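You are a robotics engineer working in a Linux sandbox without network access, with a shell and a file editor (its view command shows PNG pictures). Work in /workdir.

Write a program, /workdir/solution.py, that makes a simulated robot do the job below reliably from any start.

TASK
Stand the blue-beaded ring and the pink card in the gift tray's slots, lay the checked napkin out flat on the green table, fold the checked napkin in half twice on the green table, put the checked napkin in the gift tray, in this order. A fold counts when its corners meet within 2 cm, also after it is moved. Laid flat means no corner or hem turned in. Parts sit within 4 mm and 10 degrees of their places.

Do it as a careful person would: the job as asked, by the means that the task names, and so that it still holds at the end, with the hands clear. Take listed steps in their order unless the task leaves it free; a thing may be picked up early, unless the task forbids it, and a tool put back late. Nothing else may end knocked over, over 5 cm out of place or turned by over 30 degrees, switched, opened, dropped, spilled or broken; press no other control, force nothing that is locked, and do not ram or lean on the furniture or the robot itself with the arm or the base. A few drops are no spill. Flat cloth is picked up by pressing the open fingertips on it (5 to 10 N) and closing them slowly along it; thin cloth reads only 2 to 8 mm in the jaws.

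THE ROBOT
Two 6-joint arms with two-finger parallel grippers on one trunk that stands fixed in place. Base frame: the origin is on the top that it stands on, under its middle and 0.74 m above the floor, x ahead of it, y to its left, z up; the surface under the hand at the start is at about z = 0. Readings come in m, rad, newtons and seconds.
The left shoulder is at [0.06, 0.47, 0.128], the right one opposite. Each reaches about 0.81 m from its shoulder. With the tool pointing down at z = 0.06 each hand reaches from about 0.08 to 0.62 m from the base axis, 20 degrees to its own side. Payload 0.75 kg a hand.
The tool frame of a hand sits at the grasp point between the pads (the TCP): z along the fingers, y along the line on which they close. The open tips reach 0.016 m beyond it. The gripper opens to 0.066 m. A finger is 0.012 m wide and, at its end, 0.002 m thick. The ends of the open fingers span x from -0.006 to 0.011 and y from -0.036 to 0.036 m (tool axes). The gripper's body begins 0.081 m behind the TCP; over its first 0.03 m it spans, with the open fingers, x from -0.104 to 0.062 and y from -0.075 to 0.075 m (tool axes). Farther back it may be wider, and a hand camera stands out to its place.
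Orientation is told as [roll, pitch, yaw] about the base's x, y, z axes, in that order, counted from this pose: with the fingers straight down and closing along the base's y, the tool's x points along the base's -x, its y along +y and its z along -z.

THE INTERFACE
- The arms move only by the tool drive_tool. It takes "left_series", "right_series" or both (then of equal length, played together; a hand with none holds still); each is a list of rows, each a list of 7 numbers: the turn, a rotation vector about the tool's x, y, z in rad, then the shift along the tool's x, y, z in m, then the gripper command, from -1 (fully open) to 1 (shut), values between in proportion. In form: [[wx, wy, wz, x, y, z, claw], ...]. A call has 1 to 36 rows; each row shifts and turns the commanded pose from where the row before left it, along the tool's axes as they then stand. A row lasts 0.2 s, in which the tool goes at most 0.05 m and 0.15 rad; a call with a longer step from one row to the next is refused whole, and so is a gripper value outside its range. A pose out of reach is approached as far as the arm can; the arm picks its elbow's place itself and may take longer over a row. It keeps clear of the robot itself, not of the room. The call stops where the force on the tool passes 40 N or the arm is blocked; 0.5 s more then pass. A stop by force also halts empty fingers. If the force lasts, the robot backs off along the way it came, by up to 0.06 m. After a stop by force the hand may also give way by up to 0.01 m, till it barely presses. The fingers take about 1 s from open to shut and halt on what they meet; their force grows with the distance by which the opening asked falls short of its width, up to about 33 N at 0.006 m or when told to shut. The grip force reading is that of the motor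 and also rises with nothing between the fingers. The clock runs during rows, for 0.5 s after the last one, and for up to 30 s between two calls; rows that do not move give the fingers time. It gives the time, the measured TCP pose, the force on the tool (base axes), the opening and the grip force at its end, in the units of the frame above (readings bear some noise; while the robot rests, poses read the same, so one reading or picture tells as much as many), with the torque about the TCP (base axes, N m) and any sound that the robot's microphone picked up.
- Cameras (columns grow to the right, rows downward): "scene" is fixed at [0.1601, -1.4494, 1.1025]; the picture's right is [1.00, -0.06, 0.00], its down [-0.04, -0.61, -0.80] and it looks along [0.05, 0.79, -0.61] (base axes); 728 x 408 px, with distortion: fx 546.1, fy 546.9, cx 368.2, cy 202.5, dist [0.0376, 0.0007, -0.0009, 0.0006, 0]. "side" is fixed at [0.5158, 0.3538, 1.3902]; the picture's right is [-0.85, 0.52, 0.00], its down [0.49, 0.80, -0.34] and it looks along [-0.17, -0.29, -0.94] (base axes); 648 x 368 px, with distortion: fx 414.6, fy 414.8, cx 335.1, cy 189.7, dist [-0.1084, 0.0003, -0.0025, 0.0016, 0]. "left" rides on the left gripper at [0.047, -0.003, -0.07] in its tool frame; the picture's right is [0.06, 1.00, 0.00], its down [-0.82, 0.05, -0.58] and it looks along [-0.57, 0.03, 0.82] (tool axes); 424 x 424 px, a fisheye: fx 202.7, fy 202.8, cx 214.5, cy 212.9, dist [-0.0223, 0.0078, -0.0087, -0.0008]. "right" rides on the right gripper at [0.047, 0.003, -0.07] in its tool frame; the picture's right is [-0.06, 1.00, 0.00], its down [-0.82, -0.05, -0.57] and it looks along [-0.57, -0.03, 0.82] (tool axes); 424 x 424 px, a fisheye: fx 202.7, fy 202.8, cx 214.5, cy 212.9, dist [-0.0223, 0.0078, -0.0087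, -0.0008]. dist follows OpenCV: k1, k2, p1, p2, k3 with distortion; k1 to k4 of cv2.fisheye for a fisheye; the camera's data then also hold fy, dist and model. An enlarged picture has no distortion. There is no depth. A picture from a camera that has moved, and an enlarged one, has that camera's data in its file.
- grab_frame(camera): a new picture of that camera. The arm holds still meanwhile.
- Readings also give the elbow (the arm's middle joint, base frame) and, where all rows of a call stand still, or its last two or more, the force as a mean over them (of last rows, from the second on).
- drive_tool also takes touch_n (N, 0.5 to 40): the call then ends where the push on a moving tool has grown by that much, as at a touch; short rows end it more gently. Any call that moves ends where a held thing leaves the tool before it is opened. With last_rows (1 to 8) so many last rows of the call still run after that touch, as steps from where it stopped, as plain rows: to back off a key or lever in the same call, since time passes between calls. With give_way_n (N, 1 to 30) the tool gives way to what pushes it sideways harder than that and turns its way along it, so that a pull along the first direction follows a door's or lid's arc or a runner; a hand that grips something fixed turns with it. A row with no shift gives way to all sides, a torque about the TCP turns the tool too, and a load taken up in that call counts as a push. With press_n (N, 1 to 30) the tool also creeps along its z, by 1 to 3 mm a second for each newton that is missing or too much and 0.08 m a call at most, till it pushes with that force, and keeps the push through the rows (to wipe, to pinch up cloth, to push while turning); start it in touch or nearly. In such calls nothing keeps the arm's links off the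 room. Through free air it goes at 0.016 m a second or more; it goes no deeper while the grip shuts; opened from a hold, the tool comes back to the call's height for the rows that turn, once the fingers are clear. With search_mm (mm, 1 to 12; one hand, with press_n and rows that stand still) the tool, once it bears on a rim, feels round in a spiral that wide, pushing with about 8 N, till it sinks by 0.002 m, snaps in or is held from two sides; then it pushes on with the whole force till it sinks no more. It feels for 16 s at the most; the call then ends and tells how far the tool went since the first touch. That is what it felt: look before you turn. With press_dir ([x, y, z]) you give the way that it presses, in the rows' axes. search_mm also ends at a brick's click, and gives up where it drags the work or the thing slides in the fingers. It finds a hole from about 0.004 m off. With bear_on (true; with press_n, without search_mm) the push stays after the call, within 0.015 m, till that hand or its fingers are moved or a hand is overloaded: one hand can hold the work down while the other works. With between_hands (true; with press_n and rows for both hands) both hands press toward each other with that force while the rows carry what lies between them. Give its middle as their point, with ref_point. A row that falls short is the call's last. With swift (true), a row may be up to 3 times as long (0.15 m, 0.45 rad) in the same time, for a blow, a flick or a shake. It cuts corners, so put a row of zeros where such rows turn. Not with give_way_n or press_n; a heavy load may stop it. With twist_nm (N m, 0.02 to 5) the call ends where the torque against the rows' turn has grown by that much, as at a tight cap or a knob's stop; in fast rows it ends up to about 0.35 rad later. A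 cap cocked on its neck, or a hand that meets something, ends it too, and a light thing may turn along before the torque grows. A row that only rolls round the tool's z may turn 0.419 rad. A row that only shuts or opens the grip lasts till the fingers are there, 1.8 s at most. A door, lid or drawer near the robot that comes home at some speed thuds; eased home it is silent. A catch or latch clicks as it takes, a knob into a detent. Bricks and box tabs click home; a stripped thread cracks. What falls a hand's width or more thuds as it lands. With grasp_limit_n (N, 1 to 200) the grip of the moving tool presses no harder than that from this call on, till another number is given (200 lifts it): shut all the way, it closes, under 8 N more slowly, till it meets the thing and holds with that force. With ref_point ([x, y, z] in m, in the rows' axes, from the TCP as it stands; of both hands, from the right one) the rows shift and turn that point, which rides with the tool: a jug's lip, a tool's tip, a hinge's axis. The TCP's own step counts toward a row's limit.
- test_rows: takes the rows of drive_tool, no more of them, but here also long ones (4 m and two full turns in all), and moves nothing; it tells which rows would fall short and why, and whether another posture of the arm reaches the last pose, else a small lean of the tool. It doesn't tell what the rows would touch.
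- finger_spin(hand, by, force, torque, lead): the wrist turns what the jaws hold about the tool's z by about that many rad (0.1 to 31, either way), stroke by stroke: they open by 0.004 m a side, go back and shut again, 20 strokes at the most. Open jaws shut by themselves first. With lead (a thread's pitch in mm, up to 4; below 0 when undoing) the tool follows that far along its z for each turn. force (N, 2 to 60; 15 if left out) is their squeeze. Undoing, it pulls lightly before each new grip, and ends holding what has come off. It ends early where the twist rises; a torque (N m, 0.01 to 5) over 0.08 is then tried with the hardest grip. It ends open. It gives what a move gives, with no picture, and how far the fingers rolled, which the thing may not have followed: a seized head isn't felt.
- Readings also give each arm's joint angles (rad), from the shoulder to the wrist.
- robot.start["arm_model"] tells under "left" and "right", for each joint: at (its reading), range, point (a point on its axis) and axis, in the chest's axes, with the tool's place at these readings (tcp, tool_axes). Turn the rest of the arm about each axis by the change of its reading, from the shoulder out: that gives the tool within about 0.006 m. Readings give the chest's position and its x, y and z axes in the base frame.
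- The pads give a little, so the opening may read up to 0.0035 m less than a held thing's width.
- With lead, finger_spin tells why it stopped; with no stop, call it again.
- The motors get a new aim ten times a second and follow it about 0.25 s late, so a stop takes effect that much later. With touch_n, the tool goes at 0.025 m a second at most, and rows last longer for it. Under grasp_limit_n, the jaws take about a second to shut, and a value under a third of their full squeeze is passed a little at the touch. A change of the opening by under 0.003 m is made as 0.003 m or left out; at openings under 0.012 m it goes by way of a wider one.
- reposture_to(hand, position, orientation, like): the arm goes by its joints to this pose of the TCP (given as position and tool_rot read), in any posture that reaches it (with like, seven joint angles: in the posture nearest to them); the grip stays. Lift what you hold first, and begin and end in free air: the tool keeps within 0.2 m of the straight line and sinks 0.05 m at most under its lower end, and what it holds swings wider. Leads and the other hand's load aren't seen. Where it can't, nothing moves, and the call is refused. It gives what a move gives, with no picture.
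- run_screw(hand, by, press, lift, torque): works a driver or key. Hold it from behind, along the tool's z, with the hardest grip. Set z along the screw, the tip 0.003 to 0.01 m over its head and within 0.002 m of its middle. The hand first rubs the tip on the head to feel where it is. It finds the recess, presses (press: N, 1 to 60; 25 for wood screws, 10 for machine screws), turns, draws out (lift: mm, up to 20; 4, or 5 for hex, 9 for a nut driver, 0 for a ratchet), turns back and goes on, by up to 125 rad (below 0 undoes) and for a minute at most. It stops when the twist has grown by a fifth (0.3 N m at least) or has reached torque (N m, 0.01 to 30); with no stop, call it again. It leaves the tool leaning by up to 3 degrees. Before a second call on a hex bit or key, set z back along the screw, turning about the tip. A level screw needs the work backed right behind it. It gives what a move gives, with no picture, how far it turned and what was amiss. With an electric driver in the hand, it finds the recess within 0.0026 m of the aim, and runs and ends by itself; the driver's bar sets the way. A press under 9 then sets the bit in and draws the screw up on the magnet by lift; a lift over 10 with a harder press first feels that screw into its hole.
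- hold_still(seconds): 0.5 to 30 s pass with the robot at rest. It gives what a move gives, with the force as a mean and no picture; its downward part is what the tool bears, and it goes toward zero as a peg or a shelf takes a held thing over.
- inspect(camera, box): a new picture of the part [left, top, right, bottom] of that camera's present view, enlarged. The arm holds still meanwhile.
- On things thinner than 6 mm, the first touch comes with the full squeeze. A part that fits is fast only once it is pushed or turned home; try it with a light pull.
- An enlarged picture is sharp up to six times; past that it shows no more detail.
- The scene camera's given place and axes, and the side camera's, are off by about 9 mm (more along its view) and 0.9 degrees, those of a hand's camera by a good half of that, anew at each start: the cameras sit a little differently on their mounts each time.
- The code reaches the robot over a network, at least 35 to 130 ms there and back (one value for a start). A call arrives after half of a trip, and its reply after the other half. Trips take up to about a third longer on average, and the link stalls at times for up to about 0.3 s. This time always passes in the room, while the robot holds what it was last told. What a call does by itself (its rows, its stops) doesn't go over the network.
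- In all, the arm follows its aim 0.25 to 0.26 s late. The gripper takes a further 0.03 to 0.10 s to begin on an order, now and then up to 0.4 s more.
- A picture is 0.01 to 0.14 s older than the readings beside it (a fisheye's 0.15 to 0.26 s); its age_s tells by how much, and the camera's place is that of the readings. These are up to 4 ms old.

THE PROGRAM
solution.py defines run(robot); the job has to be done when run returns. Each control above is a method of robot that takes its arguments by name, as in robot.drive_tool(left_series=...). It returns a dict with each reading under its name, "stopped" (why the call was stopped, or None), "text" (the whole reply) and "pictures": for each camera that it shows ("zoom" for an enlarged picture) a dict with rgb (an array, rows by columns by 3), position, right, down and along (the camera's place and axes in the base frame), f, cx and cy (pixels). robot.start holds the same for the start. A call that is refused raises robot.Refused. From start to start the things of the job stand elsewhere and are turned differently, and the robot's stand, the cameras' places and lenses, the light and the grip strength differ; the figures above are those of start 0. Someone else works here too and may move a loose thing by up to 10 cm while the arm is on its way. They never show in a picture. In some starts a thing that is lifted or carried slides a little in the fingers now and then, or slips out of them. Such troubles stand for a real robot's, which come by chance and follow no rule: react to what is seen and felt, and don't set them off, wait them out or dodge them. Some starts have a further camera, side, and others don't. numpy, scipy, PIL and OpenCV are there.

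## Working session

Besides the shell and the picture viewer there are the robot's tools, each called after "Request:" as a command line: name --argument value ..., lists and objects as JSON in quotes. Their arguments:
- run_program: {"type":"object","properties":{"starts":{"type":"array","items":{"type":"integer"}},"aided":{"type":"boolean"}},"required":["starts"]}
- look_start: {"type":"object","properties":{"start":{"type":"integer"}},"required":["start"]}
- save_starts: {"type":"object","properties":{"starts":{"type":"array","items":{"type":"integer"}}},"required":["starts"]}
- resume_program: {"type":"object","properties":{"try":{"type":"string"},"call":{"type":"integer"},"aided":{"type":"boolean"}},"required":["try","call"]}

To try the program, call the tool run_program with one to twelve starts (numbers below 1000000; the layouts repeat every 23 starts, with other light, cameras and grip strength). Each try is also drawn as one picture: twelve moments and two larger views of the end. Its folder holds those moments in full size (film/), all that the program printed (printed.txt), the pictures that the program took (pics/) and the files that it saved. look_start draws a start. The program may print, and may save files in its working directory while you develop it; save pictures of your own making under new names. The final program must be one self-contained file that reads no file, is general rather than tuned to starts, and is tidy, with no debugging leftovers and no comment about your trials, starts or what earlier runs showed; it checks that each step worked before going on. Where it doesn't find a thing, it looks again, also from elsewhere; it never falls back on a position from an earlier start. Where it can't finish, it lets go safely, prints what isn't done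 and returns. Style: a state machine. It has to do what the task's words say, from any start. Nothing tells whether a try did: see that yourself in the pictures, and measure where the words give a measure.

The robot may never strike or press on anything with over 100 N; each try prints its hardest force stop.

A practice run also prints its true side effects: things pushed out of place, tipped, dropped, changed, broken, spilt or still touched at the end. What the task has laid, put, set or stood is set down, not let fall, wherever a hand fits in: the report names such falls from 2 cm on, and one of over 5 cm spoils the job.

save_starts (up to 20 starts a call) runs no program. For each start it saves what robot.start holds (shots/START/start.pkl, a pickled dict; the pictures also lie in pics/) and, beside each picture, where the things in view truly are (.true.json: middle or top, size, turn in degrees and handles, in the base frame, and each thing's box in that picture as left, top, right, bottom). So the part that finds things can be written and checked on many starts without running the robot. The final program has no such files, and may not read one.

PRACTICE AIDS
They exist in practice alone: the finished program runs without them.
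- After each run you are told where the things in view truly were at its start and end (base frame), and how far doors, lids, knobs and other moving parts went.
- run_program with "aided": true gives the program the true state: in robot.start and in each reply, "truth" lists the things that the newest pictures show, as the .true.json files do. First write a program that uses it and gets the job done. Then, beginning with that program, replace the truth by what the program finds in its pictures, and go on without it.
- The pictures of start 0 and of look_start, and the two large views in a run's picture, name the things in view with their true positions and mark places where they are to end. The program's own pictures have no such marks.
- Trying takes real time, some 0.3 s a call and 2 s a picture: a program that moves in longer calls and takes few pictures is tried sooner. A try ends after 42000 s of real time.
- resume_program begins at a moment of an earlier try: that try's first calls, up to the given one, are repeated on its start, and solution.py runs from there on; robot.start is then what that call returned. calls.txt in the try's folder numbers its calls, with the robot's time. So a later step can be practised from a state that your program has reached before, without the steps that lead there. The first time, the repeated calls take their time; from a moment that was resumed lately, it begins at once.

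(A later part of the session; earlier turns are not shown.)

```bash
cd /workdir; sed -n 380,705p src/g_cloth.py
```

```text
        try:
            return Lay(*arguments)
        except NoWay:
            continue
    return None


def plan_spread(body, hem, middle):
    """A lay by a hem, with either hand at either of its ends; or None."""
    options, neat = [], hem.lengthwise and norm(hem.grips[0].p - hem.grips[1].p) > 0.24
    grips = [grip._replace(p=grip.p + hem.lengthwise * BITE / 2 * heading(grip.across)) for grip in hem.grips]
    for ends in (grips, grips[::-1]):
        turn = wrap(np.pi / 2 - bearing(ends[0].p - ends[1].p))
        ahead = -np.sign(X @ rot(turn * Z) @ hem.inward) * X
        if abs(turn) < 2.1:
            pairs = compatible(body, {arm: pinch_choices(body, arm, grip, [0] if neat else (0, 0.25, -0.25))[:14]
                                      for arm, grip in zip(body.arms, ends)})
            way = (0.35 * X + 0.145 * ahead, 0.28 + 0.02 * ahead[0], 0.41 * ahead, neat and SPREAD_LANDING, hem.lengthwise)
            options += [(cost + 0.3 * abs(turn) - ahead[0], (body, choices, middle, turn, *way)) for cost, choices in pairs[:10]]
    return first_lay(options)


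def outward(poses):
    """For each of two hands, the way along its jaws that leads from the other one."""
    middle = np.mean([pose.p for pose in poses.values()], axis=0)
    return {arm: pose.R[:, 1] * np.sign(pose.R[:, 1] @ (pose.p - middle)) for arm, pose in poses.items()}


def spread(body, lay, hem):
    """Lift the napkin by a hem, draw it taut and lay it out.

    After a neat lay, the outer fingers smooth the pinched corners out as the jaws open."""
    pinch(body, lay.poses, BITE, lay.ways)
    lay.run(max(SIDE + 0.008 - hem.length, 0.004) if hem.lengthwise and lay.span > 0.24 else 1.1 * SIDE - lay.span)
    if not lay.landing:
        return release(body, body.arms)
    body.bear_down(body.arms, 4)
    work_jaws(body, outward({arm: arm.aim for arm in body.arms}), BITE)
    LOG('cloth', 'opened')
    body.move({arm: shifted(arm.aim, 0.02 * lay.ahead) for arm in body.arms}, step=0.008, free=False)
    withdraw(body, body.arms)


def plan_mend(body, top, flaw):
    """The hand that is to work on a flaw, its path from the pinch or the start of its stroke on, and the other hand's pose."""
    out, aside = flaw.outward, np.cross(Z, flaw.outward)
    inset, bite = V.get('inset', 0.013), V.get('bite', 0.036)
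    for shift in sorted(np.arange(-0.024, 0.025, 0.004), key=abs):
        line = at_height(flaw.p + shift * aside, TOUCH) - np.arange(inset, 0.5, 0.002)[:, None] * out
        depth = sample(top.depth, top.cells(line))
        if depth[:20].min() > 0.6 * inset and depth[-1] < 0.008 < depth[60]:
            break
    else:
        return None
    start, pin = line[0] - bite * out, line[np.flatnonzero(depth > 0.008)[-1]] + 0.025 * out
    way = V.get('way', UNTUCKING) if flaw.tucked else []
    for arm in sorted(body.arms, key=lambda arm: norm(start - arm.shoulder) + norm(pin - body.other(arm).shoulder)):
        other = body.other(arm)
        choices = {arm: pinch_choices(body, arm, Grip(start, bearing(out)), [0])[:10],
                   other: pinch_choices(body, other, Grip(pin, bearing(out)), (0, 0.5, -0.5))[:10]}
        for (_, chosen), beyond in itertools.product(compatible(body, choices)[:10], (0.015, -0.005)):
            R = chosen[arm].pose.R
            path = [Pose(at_height(start - by * out, z), rot(-lean * aside) @ R) for by, z, lean in [(0, TOUCH, 0), *way]]
            path.append(Pose(line[0] + (inset + flaw.size + beyond) * out, R))
            try:
                with arm.supposing(bite), other.supposing(bite):
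                    body.plan({arm: path, other: [chosen[other].pose] * len(path)}, {a: c.q for a, c in chosen.items()})
                return arm, path, chosen[other].pose
            except NoWay:
                continue
    return None


def mend(body, flaw, arm, path, pin):
    """Stroke the napkin out over a flaw while the other hand holds it down; a tuck is first lifted and drawn open."""
    bite = V.get('bite', 0.036) if flaw.tucked else 0.025
    starts = {arm: shifted(path[0], flaw.tucked * bite / 2 * flaw.outward), body.other(arm): pin}
    approach(body, starts, bite)
    press(body, starts, 4)
    if flaw.tucked:
        work_jaws(body, {arm: flaw.outward}, 0.0)
        LOG('mend', 'shut', arm, flaw)
        arm.push = np.zeros(3)
        body.follow({arm: path[1:-1]}, step=0.008, rest=1, free=False)
        LOG('mend', 'landed', arm, flaw)
        body.bear_down([arm], 3)
        work_jaws(body, {arm: flaw.outward}, 0.025)
    arm.push = -V.get('iron', 2.5) * Z
    body.move({arm: Pose(at_height(path[-1].p, arm.aim.p[2]), path[-1].R)}, step=0.012, free=False)
    LOG('mend', 'stroked', arm, flaw)
    withdraw(body, body.arms)


def fold_grips(corners, along, inset):
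    """Grips at the middles of those two sides of the napkin that run about along a direction."""
    k = np.argmax(np.abs(unit(np.roll(corners, -1, 0) - corners)[:2] @ along))
    a, b, c, d = np.roll(corners, -k, 0)
    first, second = (a + b) / 2, (c + d) / 2
    inward = unit(second - first)
    return [Grip(first + inset * inward, bearing(b - a)), Grip(second - inset * inward, bearing(c - d))]


def lay_fold(body, lay, stroke):
    """Lift the pinched napkin so that it hangs in halves, and lay it down so.

    The rear fingers stay put as the jaws open, and then stroke the fold over."""
    lay.run()
    body.settle({arm: shifted(arm.aim, 0.003 * Z) for arm in body.arms}, 0.0015, 1)
    work_jaws(body, dict.fromkeys(body.arms, -X), 0.03)
    LOG('cloth', 'opened')
    body.move({arm: shifted(arm.aim, -stroke * X) for arm in body.arms}, step=0.008, free=False)
    LOG('stroked')
    withdraw(body, body.arms)


def fold_first(body, corners):
    """Fold the flat napkin by the middles of two sides; its open edge comes to face away from the robot."""
    options, grips = [], fold_grips(corners + 0.002 * X, X, 0.013)
    for ends in (grips, grips[::-1]):
        turn = wrap(np.pi / 2 - bearing(ends[0].p - ends[1].p), np.pi)
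        pairs = compatible(body, {arm: pinch_choices(body, arm, grip, [0])[:14] for arm, grip in zip(body.arms, ends)})
        options += [(cost + 5 * x, (body, choices, corners.mean(0), turn, x * X, 0.146, -0.27 * X, FOLD_LANDING))
                    for cost, choices in pairs[:3] for x in (0.24, 0.27)]
    lay = first_lay(options)
    if lay is None:
        raise NoWay("the napkin can't be folded where it lies")
    pinch(body, lay.poses, DEEP_BITE)
    lay_fold(body, lay, 0.03)


def rolled(way, roll, skew, sense):
    """Tool axes whose jaws close in the upright plane of a way; the fingers lean along it by roll, to its left by skew."""
    return rot(-roll * np.cross(Z, way)) @ rot(skew * way) @ attitude(bearing(way) + sense * np.pi / 2)


def edge_of(corners, facing):
    """The ends of the napkin's side that about faces a way, the left one first as seen from outside."""
    return [corners[np.argmax(corners @ (facing + side * np.cross(facing, Z)))] for side in (1, -1)]


def clasps(body, corners, way, skews, layers):
    """Ways to clasp the folded napkin by the middle of the edge where a way enters it, easiest first.

    The spine lies to the left of the way."""
    (left, right), (spine, loose) = body.arms, edge_of(corners, -way)
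    across = unit(loose - spine)
    way = np.cross(Z, across)

    def point(along, inset, z):
        return at_height(spine + along * way + inset * across, z)

    def scooping(R, along, z):
        """The right hand's pose that has its lower fingertip at a place."""
        return Pose(point(along, 0.1, z) + OPEN / 2 * R[:, 1] * np.sign(R[2, 1]), R)

    turns = [rot(-0.035 * layers * way) @ attitude(bearing(way) + turn, lean, bearing(way))
             for turn in (0, np.pi) for lean in (0, 0.2, -0.2, -0.4)]
    pins = body.ranked(left, [Pose(point(0.025, 0.035, TOUCH + 0.0005 * layers), R) for R in turns])
    for _, pin, q in pins[:2]:
        raised = [Pose(at_height(pin.p + 0.02 * way + 0.02 * across, 0.05), rot(-skew * way) @ pin.R) for skew in (0.15, 0.3, 0.5)]
        ways = list(itertools.product(skews, (1, -1)))
        entries = [scooping(rolled(way, SCOOP, *lean), 0.02, 0.007) for lean in ways]
        with left.supposing(0.0), right.supposing(OPEN):
            pairs = compatible(body, {left: body.ranked(left, raised), right: body.ranked(right, entries)})
        for _, choices in pairs[:12]:
            R = choices[right].pose.R
            entry = [scooping(R, -0.012, 0.047), scooping(R, -0.012, 0.007), choices[right].pose]
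            try:
                body.plan({left: [shifted(pin, -FOLD_BITE / 2 * across), pin, choices[left].pose]}, {left: q}, skip=["arms"])
                body.plan({right: entry}, {right: choices[right].q}, skip=["arms"])
                yield Clasp(pin, choices[left].pose, -across, entry, choices[right].q)
            except NoWay:
                continue


def clasp(body, plan):
    """Take an edge with all its layers as they lie: the left hand raises it, and the right one gets a finger under it."""
    left, right = body.arms
    LOG('page', [np.round(p.R[:, 2], 1).tolist() + [round(float(p.R[0, 0]), 1)] for p in [plan.pin, plan.raised, plan.entry[2]]])
    nip(body, {left: plan.pin}, FOLD_BITE, {left: plan.outward})
    LOG('cloth', 'nipped')
    left.push = np.zeros(3)
    body.move({left: plan.raised}, step=0.008, free=False)
    LOG('lifted', [left])
    LOG('cloth', 'pinched')
    if not holds_cloth(left):
        raise Trouble("a pinch came up empty")
    body.travel({right: right.solve(plan.entry[0], plan.q)}, widths={right: OPEN})
    body.move({right: plan.entry[1]}, step=0.015, rest=1)
    body.move({right: plan.entry[2]}, step=0.008, rest=1, free=False)
    body.grip({right: 0.0}, pace=0.009)
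    LOG('cloth', 'clasped')
    body.grip({left: 0.03}, pace=0.01)
    body.move({left: backed(left.aim, 0.06)}, step=0.02, skip=["arms"])
    body.travel({left: left.parked})
    LOG('cloth', 'alone')
    if not holds_cloth(right):
        raise Trouble("the clasp missed the edge")


def jaw_toward(arm, way):
    """The way along a hand's jaws that is nearer to this one."""
    return arm.aim.R[:, 1] * np.sign(arm.aim.R[:, 1] @ way)


def lane(room):
    """Middles and bearings of the halved napkin on its way between mast and tray, till it hangs over the table's edge."""
    rim, inward, stops = room.boxes["near rim"], heading(room.table[0]), []
    for angle, share in ((0.5, 0.0), (0.36, 0.5), (0.22, 1.0)):
        way, left = heading(angle), heading(angle + np.pi / 2)
        tray = (rectangle(rim.centre, rim.yaw, rim.size, 0.0) @ left).max()
        aside = max((tray - MAST_FOOT[0]) / 2, -MAST_FOOT[0] - SIDE / 4 - 0.03) * left
        clasp = aside - SIDE / 2 * way + (CLASP_PLACE - SIDE / 4) * left
        over = -(room.table[3] + OVERHANG + 0.006 + clasp @ inward) / (way @ inward)
        stops.append((aside + (0.29 + share * (over - 0.29)) * way, angle))
    return stops


def half_at_edge(top, middle, way):
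    """Corners of the halved napkin that was slid to a place at the table's edge; None if it doesn't lie neatly there."""
    left = np.cross(Z, way)
    loose, hem, spine = (top.side(*(middle + np.reshape(ends, (2, 2)) @ [way, left])) for ends in (
        (-0.11, -0.085, 0.14, -0.085), (0.17, -0.055, 0.17, 0.055), (0.06, 0.085, 0.14, 0.085)))
    if not (loose and hem and spine):
        return None
    way, left = loose[1], np.cross(Z, loose[1])
    far = crossing((loose[0] + CLASP_PLACE * left, way), hem)
    return rectangle(far - SIDE / 2 * way + (SIDE / 4 - CLASP_PLACE) * left, bearing(way), (SIDE, SIDE / 2), 0.0)


def overhang(room, corners):
    """The place where the hem of such a half is clasped, and how far it is beyond the table's edge."""
    hem = corners[0] + CLASP_PLACE * unit(corners[3] - corners[0])
    return hem, -room.on_table(hem)


def plan_turn(body, corners):
    """The right hand's poses that get a finger under the hem that hangs over, and that turn it onto the far hem."""
    right, way, (hem, over) = body.right, unit(corners[1] - corners[0]), overhang(body.room, corners)
    ways = list(itertools.product((0.1, 0.3), (1, -1)))

    def scooping(R, along, z):
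        return Pose(at_height(hem + along * way, z) + OPEN / 2 * R[:, 1] * np.sign(R[2, 1]), R)

    for (skew, sense), twist in itertools.product(ways, (0.1, 0.3, 0.5)):
        R = rolled(way, 1.3, skew, sense)
        entry = [scooping(R, *place) for place in ((-0.03, 0.08), (-0.03, -0.025), (over - 0.003, -0.022),
                                                   (over - 0.003, 0.009), (CLASP_DEPTH, 0.009))]
        arc = [Pose(hem + along * way + aside * np.cross(way, Z) + z * Z, rolled(way, roll, skew + share * (twist - skew), sense))
               for share, (along, aside, z, roll) in zip(np.linspace(0.2, 1, len(PAGE_WAY)), PAGE_WAY)]
        q = right.solve(entry[0])
        try:
            if q is not None:
                with right.supposing(OPEN):
                    body.plan({right: entry[1:]}, {right: q}, skip=["arms"])
                with right.supposing(0.02):
                    body.plan({right: entry[-1:] + arc + [backed(arc[-1], 0.06)]}, {right: q}, skip=["arms"])
                LOG('page', skew, sense, twist, round(over, 4))
                return q, entry[1:], arc
        except NoWay:
            continue
    raise NoWay("the napkin can't be folded where it lies")


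def fold_second(body, corners):
    """Clasp the hem of the halved napkin where it hangs over the table's edge, and turn it onto the far hem."""
    right = body.right
    q, entry, arc = plan_turn(body, corners)
    body.travel(body.alone(right, q), widths={right: OPEN})
    body.move({right: entry[0]}, step=0.025, rest=1)
    LOG('cloth', 'before')
    body.move({right: entry[1]}, step=0.008, rest=1, free=False)
    LOG('cloth', 'under')
    body.follow({right: entry[2:]}, step=0.008, rest=1, free=False)
    LOG('cloth', 'in')
    work_jaws(body, {right: jaw_toward(right, Z)}, 0.0)
    body.follow({right: arc[:1]}, step=0.015, free=False)
    LOG('cloth', 'clasped')
    if not holds_cloth(right):
        raise Trouble("the clasp missed the hem")
    body.follow({right: arc[1:]}, step=0.015, rest=1, free=False)
    LOG('cloth', 'turned')
    work_jaws(body, {right: jaw_toward(right, Z)}, 0.02)
    body.move({right: backed(right.aim, 0.06)}, step=0.012)
    LOG('cloth', 'left')


def folds_of(quad):
    """How often the napkin is folded in half, to judge by its outline; None if that fits no neat fold."""
    pairs = sorted((quad.sides[::2], quad.sides[1::2]), key=lambda pair: -pair.sum())
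    for folds, (ranges, strays, cuts) in enumerate(OUTLINES):
        if quad.strays < strays and quad.cuts.max() < cuts and all(
                low < pair.min() and pair.max() < high for pair, (low, high) in zip(pairs, ranges)):
            return folds
    return None


def lies_in(top, bed):
    """Whether the folded napkin lies within the tray's bed, no larger than it was."""
    size = cv2.minAreaRect(top.outline[:, :2].astype(np.float32))[1]
    return box_distance(bed._replace(top=1.0), top.outline).max() < -0.002 and 0.11 < min(size) and max(size) < 0.19


def stow(body, corners, facing, bed):
    """Clasp the folded napkin by its last fold, which faces the tray, and draw it over the rim onto the bed."""
    right, forward = body.right, heading(bed.yaw - np.pi / 2)
    turn = rot(wrap(bearing(forward) - bearing(facing)) * Z)
    for plan in clasps(body, corners, -facing, (0.0, -0.15, -0.3, 0.15), 4):
        start = plan.entry[-1]
        aside = (start.p - corners.mean(0)) @ np.cross(Z, facing) * np.cross(Z, forward)
        path = [shifted(start, 0.02 * facing + 0.02 * Z)] + [
            Pose(at_height(bed.centre + aside + along * forward, z), rot(raised * np.cross(Z, -forward)) @ turn @ start.R)
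            for along, z, raised in ((-0.12, 0.06, 0.1), (-0.03, 0.055, 0.3), (0.05, 0.035, 0.45), (0.062, 0.026, 0.45))]
        try:
            with right.supposing(0.02):
                body.plan({right: path}, {right: plan.q}, skip=["arms", "bed"])
        except NoWay:
            continue
        clasp(body, plan)
        body.follow({right: path}, step=0.02, rest=1, free=False, skip=["bed"])
        LOG('cloth', 'drawn')
        work_jaws(body, {right: jaw_toward(right, forward)}, 0.02)
        LOG('cloth', 'opened')
        body.move({right: backed(right.aim, 0.07)}, step=0.012, skip=["bed"])
        return
    raise NoWay("the folded napkin can't be brought to the tray from there")
```

```bash
cd /workdir; cat src/f_map.py; cat dev/exp.py dev/job.py
```

```text
from f_things import *

# ---------------------------------------------------------------------------- the napkin, seen from above

SIDE = 0.34                 # of the napkin
CHECKS = 0.024              # from one of its blue stripes to the next
BITE = 0.046                # the jaws' opening for a pinch

Corner = namedtuple("Corner", "index p outward angle true")
Grip = namedtuple("Grip", "p across")       # where to pinch, and the bearing along which the jaws close
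# Corners, lengths of the sides, how far the outline strays from the sides, and how far it stays from each corner.
Quad = namedtuple("Quad", "corners sides strays cuts")
Flaw = namedtuple("Flaw", "size p outward tucked")                      # so much cloth is missing there, or slack
Hem = namedtuple("Hem", "merit grips inward length lengthwise")         # lengthwise grips close along the hem


def blur(values, width, order=0):
    return ndimage.gaussian_filter(values * 1.0, width, order)


def detail(image, mask):
    """An image less its local mean, within a mask."""
    return (image - blur(image * mask, 5) / np.maximum(blur(mask, 5), 1e-3)) * mask


def checks(pattern):
    """For each cell a number whose angle is four times that of the checks, and whose size is up to one."""
    saddle = blur(pattern, 2, (0, 2)) - blur(pattern, 2, (2, 0)) + 2j * blur(pattern, 2, (1, 1))
    return (pattern != 0) * saddle ** 2 / np.maximum(blur(np.abs(saddle) ** 2, 4), 1e-4)


def fit_line(points):
    """A point on the line through these points, and its direction from the first toward the last."""
    direction = np.linalg.svd(points - points.mean(0), full_matrices=False)[2][0]
    return points.mean(0), direction * np.sign(direction @ (points[-1] - points[0]))


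def crossing(first, second):
    (a, u), (b, v) = first, second
    return a + u * np.cross(b - a, v)[2] / np.cross(u, v)[2]


class TopView:
    """The napkin as several pictures show it, laid onto a grid at the height of a level."""

    CELL = 0.002

    def __init__(self, pictures, room, level=0.002, centre=(0.33, 0.02), size=(0.88, 1.25)):
        self.origin = at_height(np.asarray(centre[:2]) - np.asarray(size) / 2, level)
        points = self.points(np.moveaxis(np.indices((np.array(size) / self.CELL).astype(int))[::-1], 0, -1))
        total, cloth, self.pattern, weave = (np.zeros(points.shape[:2], kind) for kind in (float, float, float, complex))
        bed = box_distance(room.boxes["bed"], points) < 0.005
        self.rgb = np.zeros(points.shape)  # dev
        for picture in pictures:
            view = picture.view()
            pixels = view.project(points)
            blue, red = sample(picture.blue, pixels), sample(picture.red, pixels)
            free = in_sight(picture, points) & (sample(picture.light, pixels) > 0.25)
            weight = np.minimum(ndimage.distance_transform_edt(free) / 10, 1) ** 2
            for z in (0.015, 0.03):
                weight[free] *= room.distance(points[free] + (view.p - points[free]) * z / view.p[2], ["bed"]) > 0.004
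            weight *= (view.p[2] / norm(points - view.p)) ** 4 / norm(points - view.p) ** 2
            share = np.clip((red + 0.5 * blue) / 0.195, 0, 1) * (blue > red)
            share[bed] = ndimage.binary_closing(blue - red > 0.25, np.ones((9, 9)))[bed]
            total += weight
            cloth += weight * share
            pattern = detail(blue - red, ndimage.binary_erosion(free & (share > 0.5)))
            self.pattern += weight ** 2 * pattern
            weave += weight * checks(pattern)
            self.rgb += weight[..., None] * np.stack([sample(picture.rgb[..., k], pixels) for k in range(3)], -1)  # dev
        seen = total > 0.02
        total = np.maximum(total, 1e-9)
        self.rgb /= total[..., None]  # dev
        self.share, self.weave, self.pattern = cloth / total, weave / total, self.pattern / total ** 2
        self.bare = ndimage.binary_dilation(seen & (self.share < 0.5), iterations=3) * 1.0
        free = (room.distance(points, ["bed"]) > 0.005 * ~bed) & (room.on_table(points) > 0)
        cloth = ndimage.binary_opening(seen & free & (self.share >= 0.5))
        found = blobs(ndimage.binary_fill_holes(cloth), 500)
        if not found:
            raise Unseen("the napkin is not in view")
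        self.mask = max(found, key=lambda blob: np.abs(self.weave[blob]).sum())
        self.depth = (ndimage.distance_transform_edt(self.mask) - 0.5) * self.CELL
        self.cloth = self.points(pixels_of(self.mask))
        self.area, self.middle = len(self.cloth) * self.CELL ** 2, self.cloth.mean(0)
        self.outline = self.trace()
        self.hidden = np.mean(sample(self.bare, self.cells(self.outline)) < 0.5)      # of the outline

    def points(self, cells):
        return self.origin + self.CELL * np.concatenate([cells[..., ::-1], 0 * cells[..., :1]], -1)

    def cells(self, points):
        return (np.asarray(points) - self.origin)[..., 1::-1] / self.CELL

    def trace(self):
        """Points round the napkin, a cell apart and counter-clockwise."""
        fine = cv2.resize(ndimage.gaussian_filter(self.mask.astype(np.float32), 0.7), None, fx=3, fy=3) > 0.5
        contour = max(cv2.findContours(fine.astype(np.uint8), cv2.RETR_EXTERNAL, cv2.CHAIN_APPROX_NONE)[0], key=len)
        points = ndimage.gaussian_filter1d(self.points((contour[:, 0] - 1) / 3), 2, axis=0, mode="wrap")
        along = np.r_[0, np.cumsum(norm(np.diff(points, axis=0)))]
        return np.array([np.interp(np.arange(0, along[-1], self.CELL), along, c) for c in points.T]).T

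    def at(self, index):
        return self.outline[np.asarray(index) % len(self.outline)]

    def grain(self, point, radius=0.018):
        """Bearing of the checks round a point, up to quarter turns, and how plain it is."""
        weave = self.weave[self.mask][norm(self.cloth - point) < radius]
        return -np.angle(weave.sum()) / 4, abs(weave.sum()) / max(np.abs(weave).sum(), 1e-9)

    def chart(self, places):
        """The axes of the checks, and where these places are on the cloth, to judge by the stripes on the way to them."""
        angle = self.grain(self.middle, 0.12)[0]
        axes = np.array([heading(angle), heading(angle + np.pi / 2)])
        rays = self.cells(np.linspace(self.middle, places, 120, axis=1))
        ahead = np.zeros((len(places), 2))
        for k, axis in enumerate(axes):
            stripes = np.zeros(self.mask.shape, complex)
            stripes[self.mask] = self.pattern[self.mask] * np.exp(-2j * np.pi * (self.cloth - self.middle) @ axis / CHECKS)
            ahead[:, k] = np.unwrap(np.angle(sample(blur(stripes, 3.5), rays)))[:, -1] / (2 * np.pi) * CHECKS
        return axes, (places - self.middle) @ axes.T + ahead

    def flaws(self):
        """Where the napkin is turned in or slack, worst first; none if it is far from open."""
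        axes, chart = self.chart(self.outline)
        chart = ndimage.median_filter(chart, (7, 1), mode="wrap")
        middles = CHECKS * np.arange(-2.5, 3)
        short = SIDE / 2 - np.abs(chart[..., None] - middles)
        chart -= middles[((np.abs(short) < 0.003).sum(0) - (short < -0.006).sum(0)).argmax(1)]
        hem = np.abs(wrap(SIDE / 2 - np.abs(chart).max(1), CHECKS)) < 0.0035
        flaws = []
        for mark in itertools.product((-1, -0.7, 0, 0.7, 1), repeat=2):
            way, mark = np.trunc(mark), SIDE / 2 * np.array(mark)
            if way.any():
                i, j = (norm(chart - end).argmin() for end in (mark, mark - SIDE * way))
                missing = norm(mark - chart[i]) - 0.004 * way.all()
                slack = norm(chart[i] - chart[j]) - norm(self.outline[i] - self.outline[j])
                if missing > 0.003:
                    tucked = hem[norm(self.outline - self.outline[i]) < max(0.6 * missing, 0.006)].mean() < 0.6
                    flaws.append(Flaw(missing, self.outline[i], unit(mark - chart[i]) @ axes, tucked))
                else:
                    flaws.append(Flaw(0.5 * slack, self.outline[i], unit(way) @ axes, False))
        flaws.sort(key=lambda flaw: -flaw.size)
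        self.hemmed = hem.mean()  # dev
        return flaws if hem.mean() > 0.55 and flaws[0].size < 0.065 and self.area > 0.8 * SIDE ** 2 else []

    def corners(self, span=13):
        """The outline's convex corners; true ones are square, with both sides along the checks."""
        index = np.arange(len(self.outline))
        back, on = (unit(self.at(index + k * span) - self.at(index + k * 2)) for k in (-1, 1))
        turn = np.arctan2(np.cross(-back, on)[:, 2], (-back * on).sum(1))
        corners = []
        for i in np.flatnonzero((turn > 0.5) & (turn == ndimage.maximum_filter1d(turn, span, mode="wrap"))):
            sides = [fit_line(self.at(i + k * np.arange(3, span + 1))) for k in (-1, 1)]
            p, inward = crossing(*sides), unit(sides[0][1] + sides[1][1])
            p = p if norm(p - self.at(i)) < 0.008 else self.at(i)
            angle = np.arccos(np.clip(sides[0][1] @ sides[1][1], -1, 1))
            grain, plain = self.grain(p + 0.025 * inward)
            askew = abs(wrap(bearing(inward) + np.pi / 4 - grain, np.pi / 2))
            square = np.exp(-((angle - 1.52) / 0.35) ** 2 - (askew / 0.3) ** 2) * min(1, 0.4 + plain)
            pointed = 0.6 * np.clip((1.3 - angle) / 0.3, 0, 1)
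            if sample(self.bare, self.cells(self.at(i + np.arange(-span, span + 1)))).min() > 0.5:
                corners.append(Corner(i, p, -inward, angle, max(square, pointed)))
        return corners

    def has_room(self, grip):
        """Whether both open fingertips would stand on the cloth."""
        tips = [grip.p + a * (BITE / 2 + 0.003) * heading(grip.across) + b * 0.006 * heading(grip.across + np.pi / 2)
                for a in (1, -1) for b in (1, -1)]
        return sample(self.depth, self.cells(tips)).min() > 0.003

    def grip_at(self, indices, lengthwise):
        """The first grip across or along the outline, at one of these places, that has room."""
        sense = np.sign(indices[-1] - indices[0])
        for i in indices:
            along = fit_line(self.at(i + sense * np.arange(-4, 13)))[1]
            inward = sense * np.cross(Z, along)
            grip = Grip(self.at(i) + 0.013 * inward, bearing(along)) if lengthwise else Grip(
                self.at(i) + (BITE / 2 + 0.009) * inward, bearing(inward))
            if self.has_room(grip):
                return grip
        return None

    def straight_run(self, corner, sense, corners):
        """The places of the outline from a corner on, for as long as it runs about straight."""
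        run = corner.index + sense * np.arange(int(1.06 * SIDE / self.CELL))
        for end in range(20, len(run)):
            points = self.at(run[:end]) - corner.p
            if np.abs(np.cross(unit(points[-1]), points)[:, 2]).max() > 0.008 + 0.04 * norm(points[-1]):
                break
        last = [(k, other) for other in corners for k in range(max(20, end - 20), min(end + 5, len(run)))
                if (run[k] - other.index) % len(self.outline) == 0]
        return (run[:last[0][0] + 1], last[0][1].true) if last else (run[:end - 8], 0.0)

    def hems(self):
        """Straight stretches of the outline to spread the napkin by, the likeliest whole hems first."""
        corners, hems = self.corners(), []
        for corner, sense in itertools.product(corners, (1, -1)):
            run, true = self.straight_run(corner, sense, corners)
            a, b = self.at(run[[0, -1]])
            length = norm(b - a)
            if length < 0.12:
                continue
            inward = sense * np.cross(Z, unit(b - a))
            grains = [self.grain(p + 0.014 * inward, 0.015)[0] for p in self.at(run[6:-6:8])]
            along = np.mean(np.abs(wrap(np.array(grains) - bearing(b - a), np.pi / 2)) < 0.3)
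            merit = length / SIDE * (0.4 + along) + 0.5 * (corner.true + true) - 0.1 * inward[0]
            for lengthwise, least, reach in ((False, 0.1, 0.016), (True, 0.16, 0.034)):
                grips = [self.grip_at(ends[4:len(run) // 2], lengthwise) for ends in (run, run[::-1])]
                if None not in grips and norm(grips[0].p - grips[1].p) > least:
                    short = sum(max(abs((grip.p - end) @ unit(b - a)) - reach, 0) for grip, end in zip(grips, (a, b)))
                    hems.append(Hem(merit - 6 * short + 3 * lengthwise * (length - 0.24), grips, inward, length, lengthwise))
        return sorted(hems, key=lambda hem: -hem.merit)

    def quad(self):
        """Straight sides fitted to the outline."""
        corners = np.c_[cv2.boxPoints(cv2.minAreaRect(self.outline[:, :2].astype(np.float32))), [self.origin[2]] * 4]
        for _ in range(3):
            along = unit(np.roll(corners, -1, 0) - corners)
            off = np.abs(np.cross(along, self.outline[:, None] - corners)[..., 2])
            apart = norm(self.outline[:, None] - corners)
            inner = apart.min(1) > 0.012 + 1.4 * apart.min(0).clip(0, 0.03)[apart.argmin(1)]
            points = [self.outline[inner & (off.argmin(1) == k)] for k in range(4)]
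            if min(map(len, points)) < 10:
                return Quad(corners, np.zeros(4), 1.0, np.ones(4))
            sides = [fit_line(side) for side in points]
            corners = np.array([crossing(sides[k - 1], sides[k]) for k in range(4)])
        return Quad(corners, norm(np.roll(corners, -1, 0) - corners), off.min(1)[inner].max(),
                    norm(self.outline[:, None] - corners).min(0))

    def side(self, a, b):
        """The line that the outline follows near a stretch from a to b; None unless it is straight there."""
        along = (self.outline - a) @ unit(b - a)
        near = (np.abs(np.cross(unit(b - a), self.outline - a)[:, 2]) < 0.025) & (along > 0) & (along < norm(b - a))
        points = self.outline[near][np.argsort(along[near])]
        if len(points) < 0.8 * norm(b - a) / self.CELL:
            return None
        middle, direction = fit_line(points)
        return (middle, direction) if np.abs(np.cross(direction, points - middle)[:, 2]).max() < 0.007 else None

    def across(self, facing):
        """The middles of the side that about faces a way, and of the side opposite."""
        corners = self.quad().corners
        middles = (corners + np.roll(corners, -1, 0)) / 2
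        k = np.argmax(unit(middles - corners.mean(0)) @ facing)
        return middles[k], middles[k - 2]
"""dev: capped runs with the truth deciding what is flat or folded"""
from job import *
import g_cloth, f_map
TCAP=[760]
def true_folds(d):
    t=d.truth['checked napkin']; C=np.array(t['own_corners']); D=np.sort(norm(C[:,None]-C),1)
    if D.max()<0.0205: return 2
    if D[:,1].max()<0.02 and D[:,2].min()>0.3: return 1
    if D[:,1].min()>0.329 and t['lies_open']>=0.96: return 0
    return None
def sides(d):
    t=d.truth['checked napkin']; C=np.array(t['own_corners']); c=C.mean(0); o=np.argsort(np.arctan2(*(C-c)[:,1::-1].T))
    return ' '.join('%d:%s'%(i,(C[i]*1e3).round().astype(int)) for i in o)
def gated(d,job,cap,gate=True,films=True):
    own=g_cloth.folds_of; log0=HOOK[0]
    def log(tag,*a):
        if tag=='napkin':
            log0(tag,a[0],(own(a[0].quad()),true_folds(d)))
            if d.truth['checked napkin']['lies_open']>0.8: print('     ',sides(d))
            return
        if tag=='state' and d.t>TCAP[0]: i_job.STATES.update({k:State(0,None) for k in('flatten','mend_napkin','ring','card')})
        if tag=='centre': print(f' {d.n} centre',*[np.round(x,4) if not isinstance(x,Arm) else '' for x in a]); return
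        if tag=='taut':
            log0(tag,*a)
            if films: film(d,'taut',('scene',),[0.42,0,0.2],0.27); print('     hang',sides(d))
            return
        if tag=='laid':
            if films: film(d,'laid',('scene',),[0.38,0,0.03],0.24); print(f' {d.n} laid',ntr(d)[1],sides(d))
            return
        log0(tag,*a)
    HOOK[0]=log
    if gate: i_job.folds_of=lambda quad: true_folds(d)
    i_job.STATES['inspect_napkin']=State(job.visits['inspect_napkin']+cap,'inspect_napkin')
    i_job.STATES['flatten']=State(job.visits['flatten']+cap-1,'inspect_napkin')
def batch(variants,cap):
    def go(robot):
        v=variants[startno()]; V.update(v); d=begin(robot); print('variant',v)
        job=Job(d); d.body=job.body; hook(d,job); gated(d,job,cap,gate=False)
        finish=job.finish; job.finish=lambda:None; job.__dict__.pop('finish'); Job.finish,fin=(lambda s:None),Job.finish
        job.run()
        if job.visits['inspect_napkin']==0:
            print('RIGID FAILED',job.done); job.recover(Trouble('x'),False); job.room.boxes.pop('napkin',None); job.run('inspect_napkin')
        fin(job); report(d)
    return guarded(go)
def cloth_batch(variants,gate=True,films=False):
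    def go(robot):
        v=variants.get(startno(),{}); V.update(v); V['quick']=1; d=begin(robot); print('variant',v)
        job=Job(d); d.body=job.body; hook(d,job); gated(d,job,40,gate=gate,films=films); log1=HOOK[0]
        def log(tag,*a):
            if tag=='state' and a[0]=='to_edge': i_job.STATES['flatten']=State(0,None)
            if tag=='state': print(f'[real {time.time()-d.t0:.0f}]',end=' ')
            if tag=='cloth' and a[0] in('opened','nipped','pinched','alone','drawn') or tag=='slid': return
            log1(tag,*a)
        HOOK[0]=log; Job.finish=lambda s:None
        job.survey(); del job.room.boxes['napkin']; job.run('inspect_napkin'); report(d)
    return guarded(go)
"""dev wrapper: the job with logging against the truth"""
from aided import *
import i_job
from i_job import *
NAMES={'cornered ring':'blue-beaded ring','ring':'blue-beaded ring','fallen ring':'blue-beaded ring','card':'pink card','stand':'card stand','block':'ring block','full stand':'card stand'}
def tr(d,n):
    t=d.truth.get(NAMES[n]); return '%s %s y%.0f t%.0f'%(n,(np.array(t['centre'])*1e3).round().astype(int),t['yaw'],t['tilt']) if t else ''
def ntr(d):
    t=d.truth.get('checked napkin')
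    if not t or 'own_corners' not in t: return None,''
    C=np.array(t['own_corners']); D=norm(C[:,None]-C)*1e3
    s='open %.2f top %.0f'%(t['lies_open'],t['top_z']*1e3)
    if D.max()<60: s+=' worst %.0f '%D.max()+' '.join(str((c*1e3).round().astype(int)) for c in C[np.argsort(-C[:,2])])
    elif np.sort(D,1)[:,1].max()<50: s+=' pairs %.0f %.0f '%(np.sort(D,1)[:,1].min(),np.sort(D,1)[:,1].max())+' '.join(str((c*1e3).round().astype(int)) for c in C[np.lexsort((-C[:,2],C[:,1]>C[:,1].mean()))])
    return C,s
def hook(d,job,verbose=1):
    b=job.body; cur=['ring']; store=[]; os.makedirs('v',exist_ok=True); last={}
    def dump(name,obj):
        b.robot=None; pickle.dump(obj,open(name,'wb')); b.robot=d
    def peek():
        if d.truth: d.inspect(camera='right',box=[150,150,270,270])
    import g_cloth
    if not hasattr(g_cloth,'ov0'): g_cloth.ov0=g_cloth.overview
    def ov(body,c):
        last['pics']=g_cloth.ov0(body,c); return last['pics']
    g_cloth.overview=i_job.overview=ov
    def log(tag,*a):
        if tag=='state':
            print(f'{d.n} t{d.t:.0f} == {a[0]}')
            if a[0]!='inspect_napkin': dump(f'c{d.n:03d}.pkl',(d.n,d.start,d.truth,job,a[0]))
        elif tag=='trouble':
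            import traceback; print('   at','<'.join(f'{f.name}:{f.lineno}' for f in traceback.extract_tb(a[0].__traceback__)[:0:-1]))
        elif tag=='fit':
            p,name,f,q,f0=a; cv2.imwrite(f'v/{d.n:03d}_{name.replace(" ","")}_{p.arm.name}.png',fitpic(p)[...,::-1])
            if name in NAMES: cur[0]=name
            dump(f'v/{d.n:03d}_fit.pkl',(b,name,p.arm.name,p.data,p.q,p.width,f0,f,dict(d.truth)))
            print(f' {d.n} fit {p.arm.name[0]} {name} {told(f,f0)} q{q:.2f}', '|',tr(d,cur[0]))
        elif tag=='gripped': print(f' {d.n} gripped {a[0].gap} lean {np.degrees(np.arccos(min(1,-a[0].pose.R[2,2]))):.0f}')
        elif tag in('at','down'): print(f' {d.n} {tag}',told(a[1]))
        elif tag=='slot': peek(); print(f' {d.n} {a[1]}',told(a[2]),a[0].force.round(),'|',tr(d,cur[0]))
        elif tag=='any ring': print(f' {d.n} any ring',told(a[0]),round(a[1],2),'|',tr(d,'ring'))
        elif tag=='napkin':
            tv=a[0]; C,s=ntr(d); q,_,dev,cuts=tv.quad(); last['tv']=tv; last['C']=C; last['f']=f'v/{d.n:03d}_top.png'
            print(f' {d.n} NAP area {tv.area:.4f} dev {dev*1e3:.0f} sides',(norm(np.roll(q,-1,0)-q)*1e3).round().astype(int),'folds',a[1],'|',s,'cuts',(cuts*1e3).round().astype(int))
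            cv2.imwrite(last['f'],draw(tv,C)); dump(f'v/{d.n:03d}_top.pkl',(b,[(p.arm.name,p.data,p.q,p.width) for p in last['pics']],C))
        elif tag in('hem','trail'):
            pts=[g.p for g in a[0].grips] if tag=='hem' else [p.p for p in a[0].values()]
            print(f' {d.n} {tag}','%.2f%s'%(a[0].merit,'L' if a[0].lengthwise else '') if tag=='hem' else [x.name for x in a[0]],*[(p[:2]*1e3).round().astype(int) for p in pts])
            cv2.imwrite(last['f'],draw(last['tv'],last['C'],pts))
        elif tag=='press': last['press']=[((x.pose.p-P.p)*1e3).round(1).tolist() for x,P in a[0].items()]
        elif tag=='shut': last['shut']=[x.gap for x in a[0]]
        elif tag=='lifted': print(f' {d.n} pinch',last['press'],last.get('shut'),[x.gap for x in a[0]])
        elif tag in('cloth','slid'):
            if d.truth:
                if tag=='cloth' and a[0] in('before','under','in') and not V.get('quick'): keep(d,a[0],b.zoom(b.right,b.right.pose.p,0.075))
                if tag=='cloth' and a[0] in('before','under','in') and V.get('quick'): pass
                else: film(d,a[0] if a else tag,('scene',),at_height(np.mean([x.pose.p for x in b.arms if x.pose.p[2]<0.15],0),0.02),0.16)
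                C=ntr(d)[0]; print(f' {d.n}',tag,*a,*['%s %.4f'%((x.pose.p*1e3).round().astype(int),x.gap) for x in b.arms if x.pose.p[2]<0.15],'|',*[(c*1e3).round().astype(int) for c in C])
        elif tag=='taut': print(f' {d.n} span {a[0]:.3f} -> {a[1]:.3f}',[x.gap for x in b.arms])
        elif tag=='laid':
            if job.folds>0: peek(); print(f' {d.n} laid',ntr(d)[1])
        elif tag=='flaws':
            if a[0]: print('     flaws',' '.join('%.0f%s@%d,%d'%(x.size*1e3,'T'*int(x.tucked),*(x.p[:2]*1e3)) for x in a[0][:5]))
        elif tag=='flaw':
            x,(arm,path,pin)=a; print(f' {d.n} MEND {arm.name} %.0f%s@%d,%d'%(x.size*1e3,'T'*int(x.tucked),*(x.p[:2]*1e3)),'n',x.outward[:2].round(1),'pin',(pin.p[:2]*1e3).round().astype(int))
            if 'tv' in last: cv2.imwrite(last['f'],draw(last['tv'],last['C'],[path[0].p,path[-1].p,pin.p]))
        elif tag=='mend':
            if V.get('watch'):
                arm,x=a[1:]; keep(d,a[0],b.zoom(arm,at_height(arm.pose.p+0.01*x.outward,0.003),0.06)); C=ntr(d)[0]; c=C[np.argmin(norm(C-x.p))]-x.p; p=arm.pose.p-x.p
                print('  ',d.n,a[0],'tip s%.0f z%.0f gap %.1f | corner s%.0f t%.0f z%.0f'%tuple(1e3*v for v in(p@x.outward,arm.pose.p[2],arm.gap,c@x.outward,c@np.cross(Z,x.outward),c[2]+x.p[2])),arm.force.round())
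        elif tag in('calibrated','tray','page'): print(' ',tag,*a)
    HOOK[0]=log
def report(d): print('END',int(d.t),'calls',d.n,*[tr(d,n) for n in('ring','card','stand','block')],ntr(d)[1])
def whole(robot):
    d=begin(robot); job=Job(d); d.body=job.body; hook(d,job); job.run(); report(d)
def go_on(robot,path,state=None):
    d=begin(robot); d.n,d.start,T,job,st=pickle.load(open(path,'rb')); d.truth={**T,**d.truth}; d.body=job.body; job.body.robot=d
    job.room.boxes.pop("mast's foot",None); job.__dict__.setdefault('mended',[]); hook(d,job); return d,job,state or st
```

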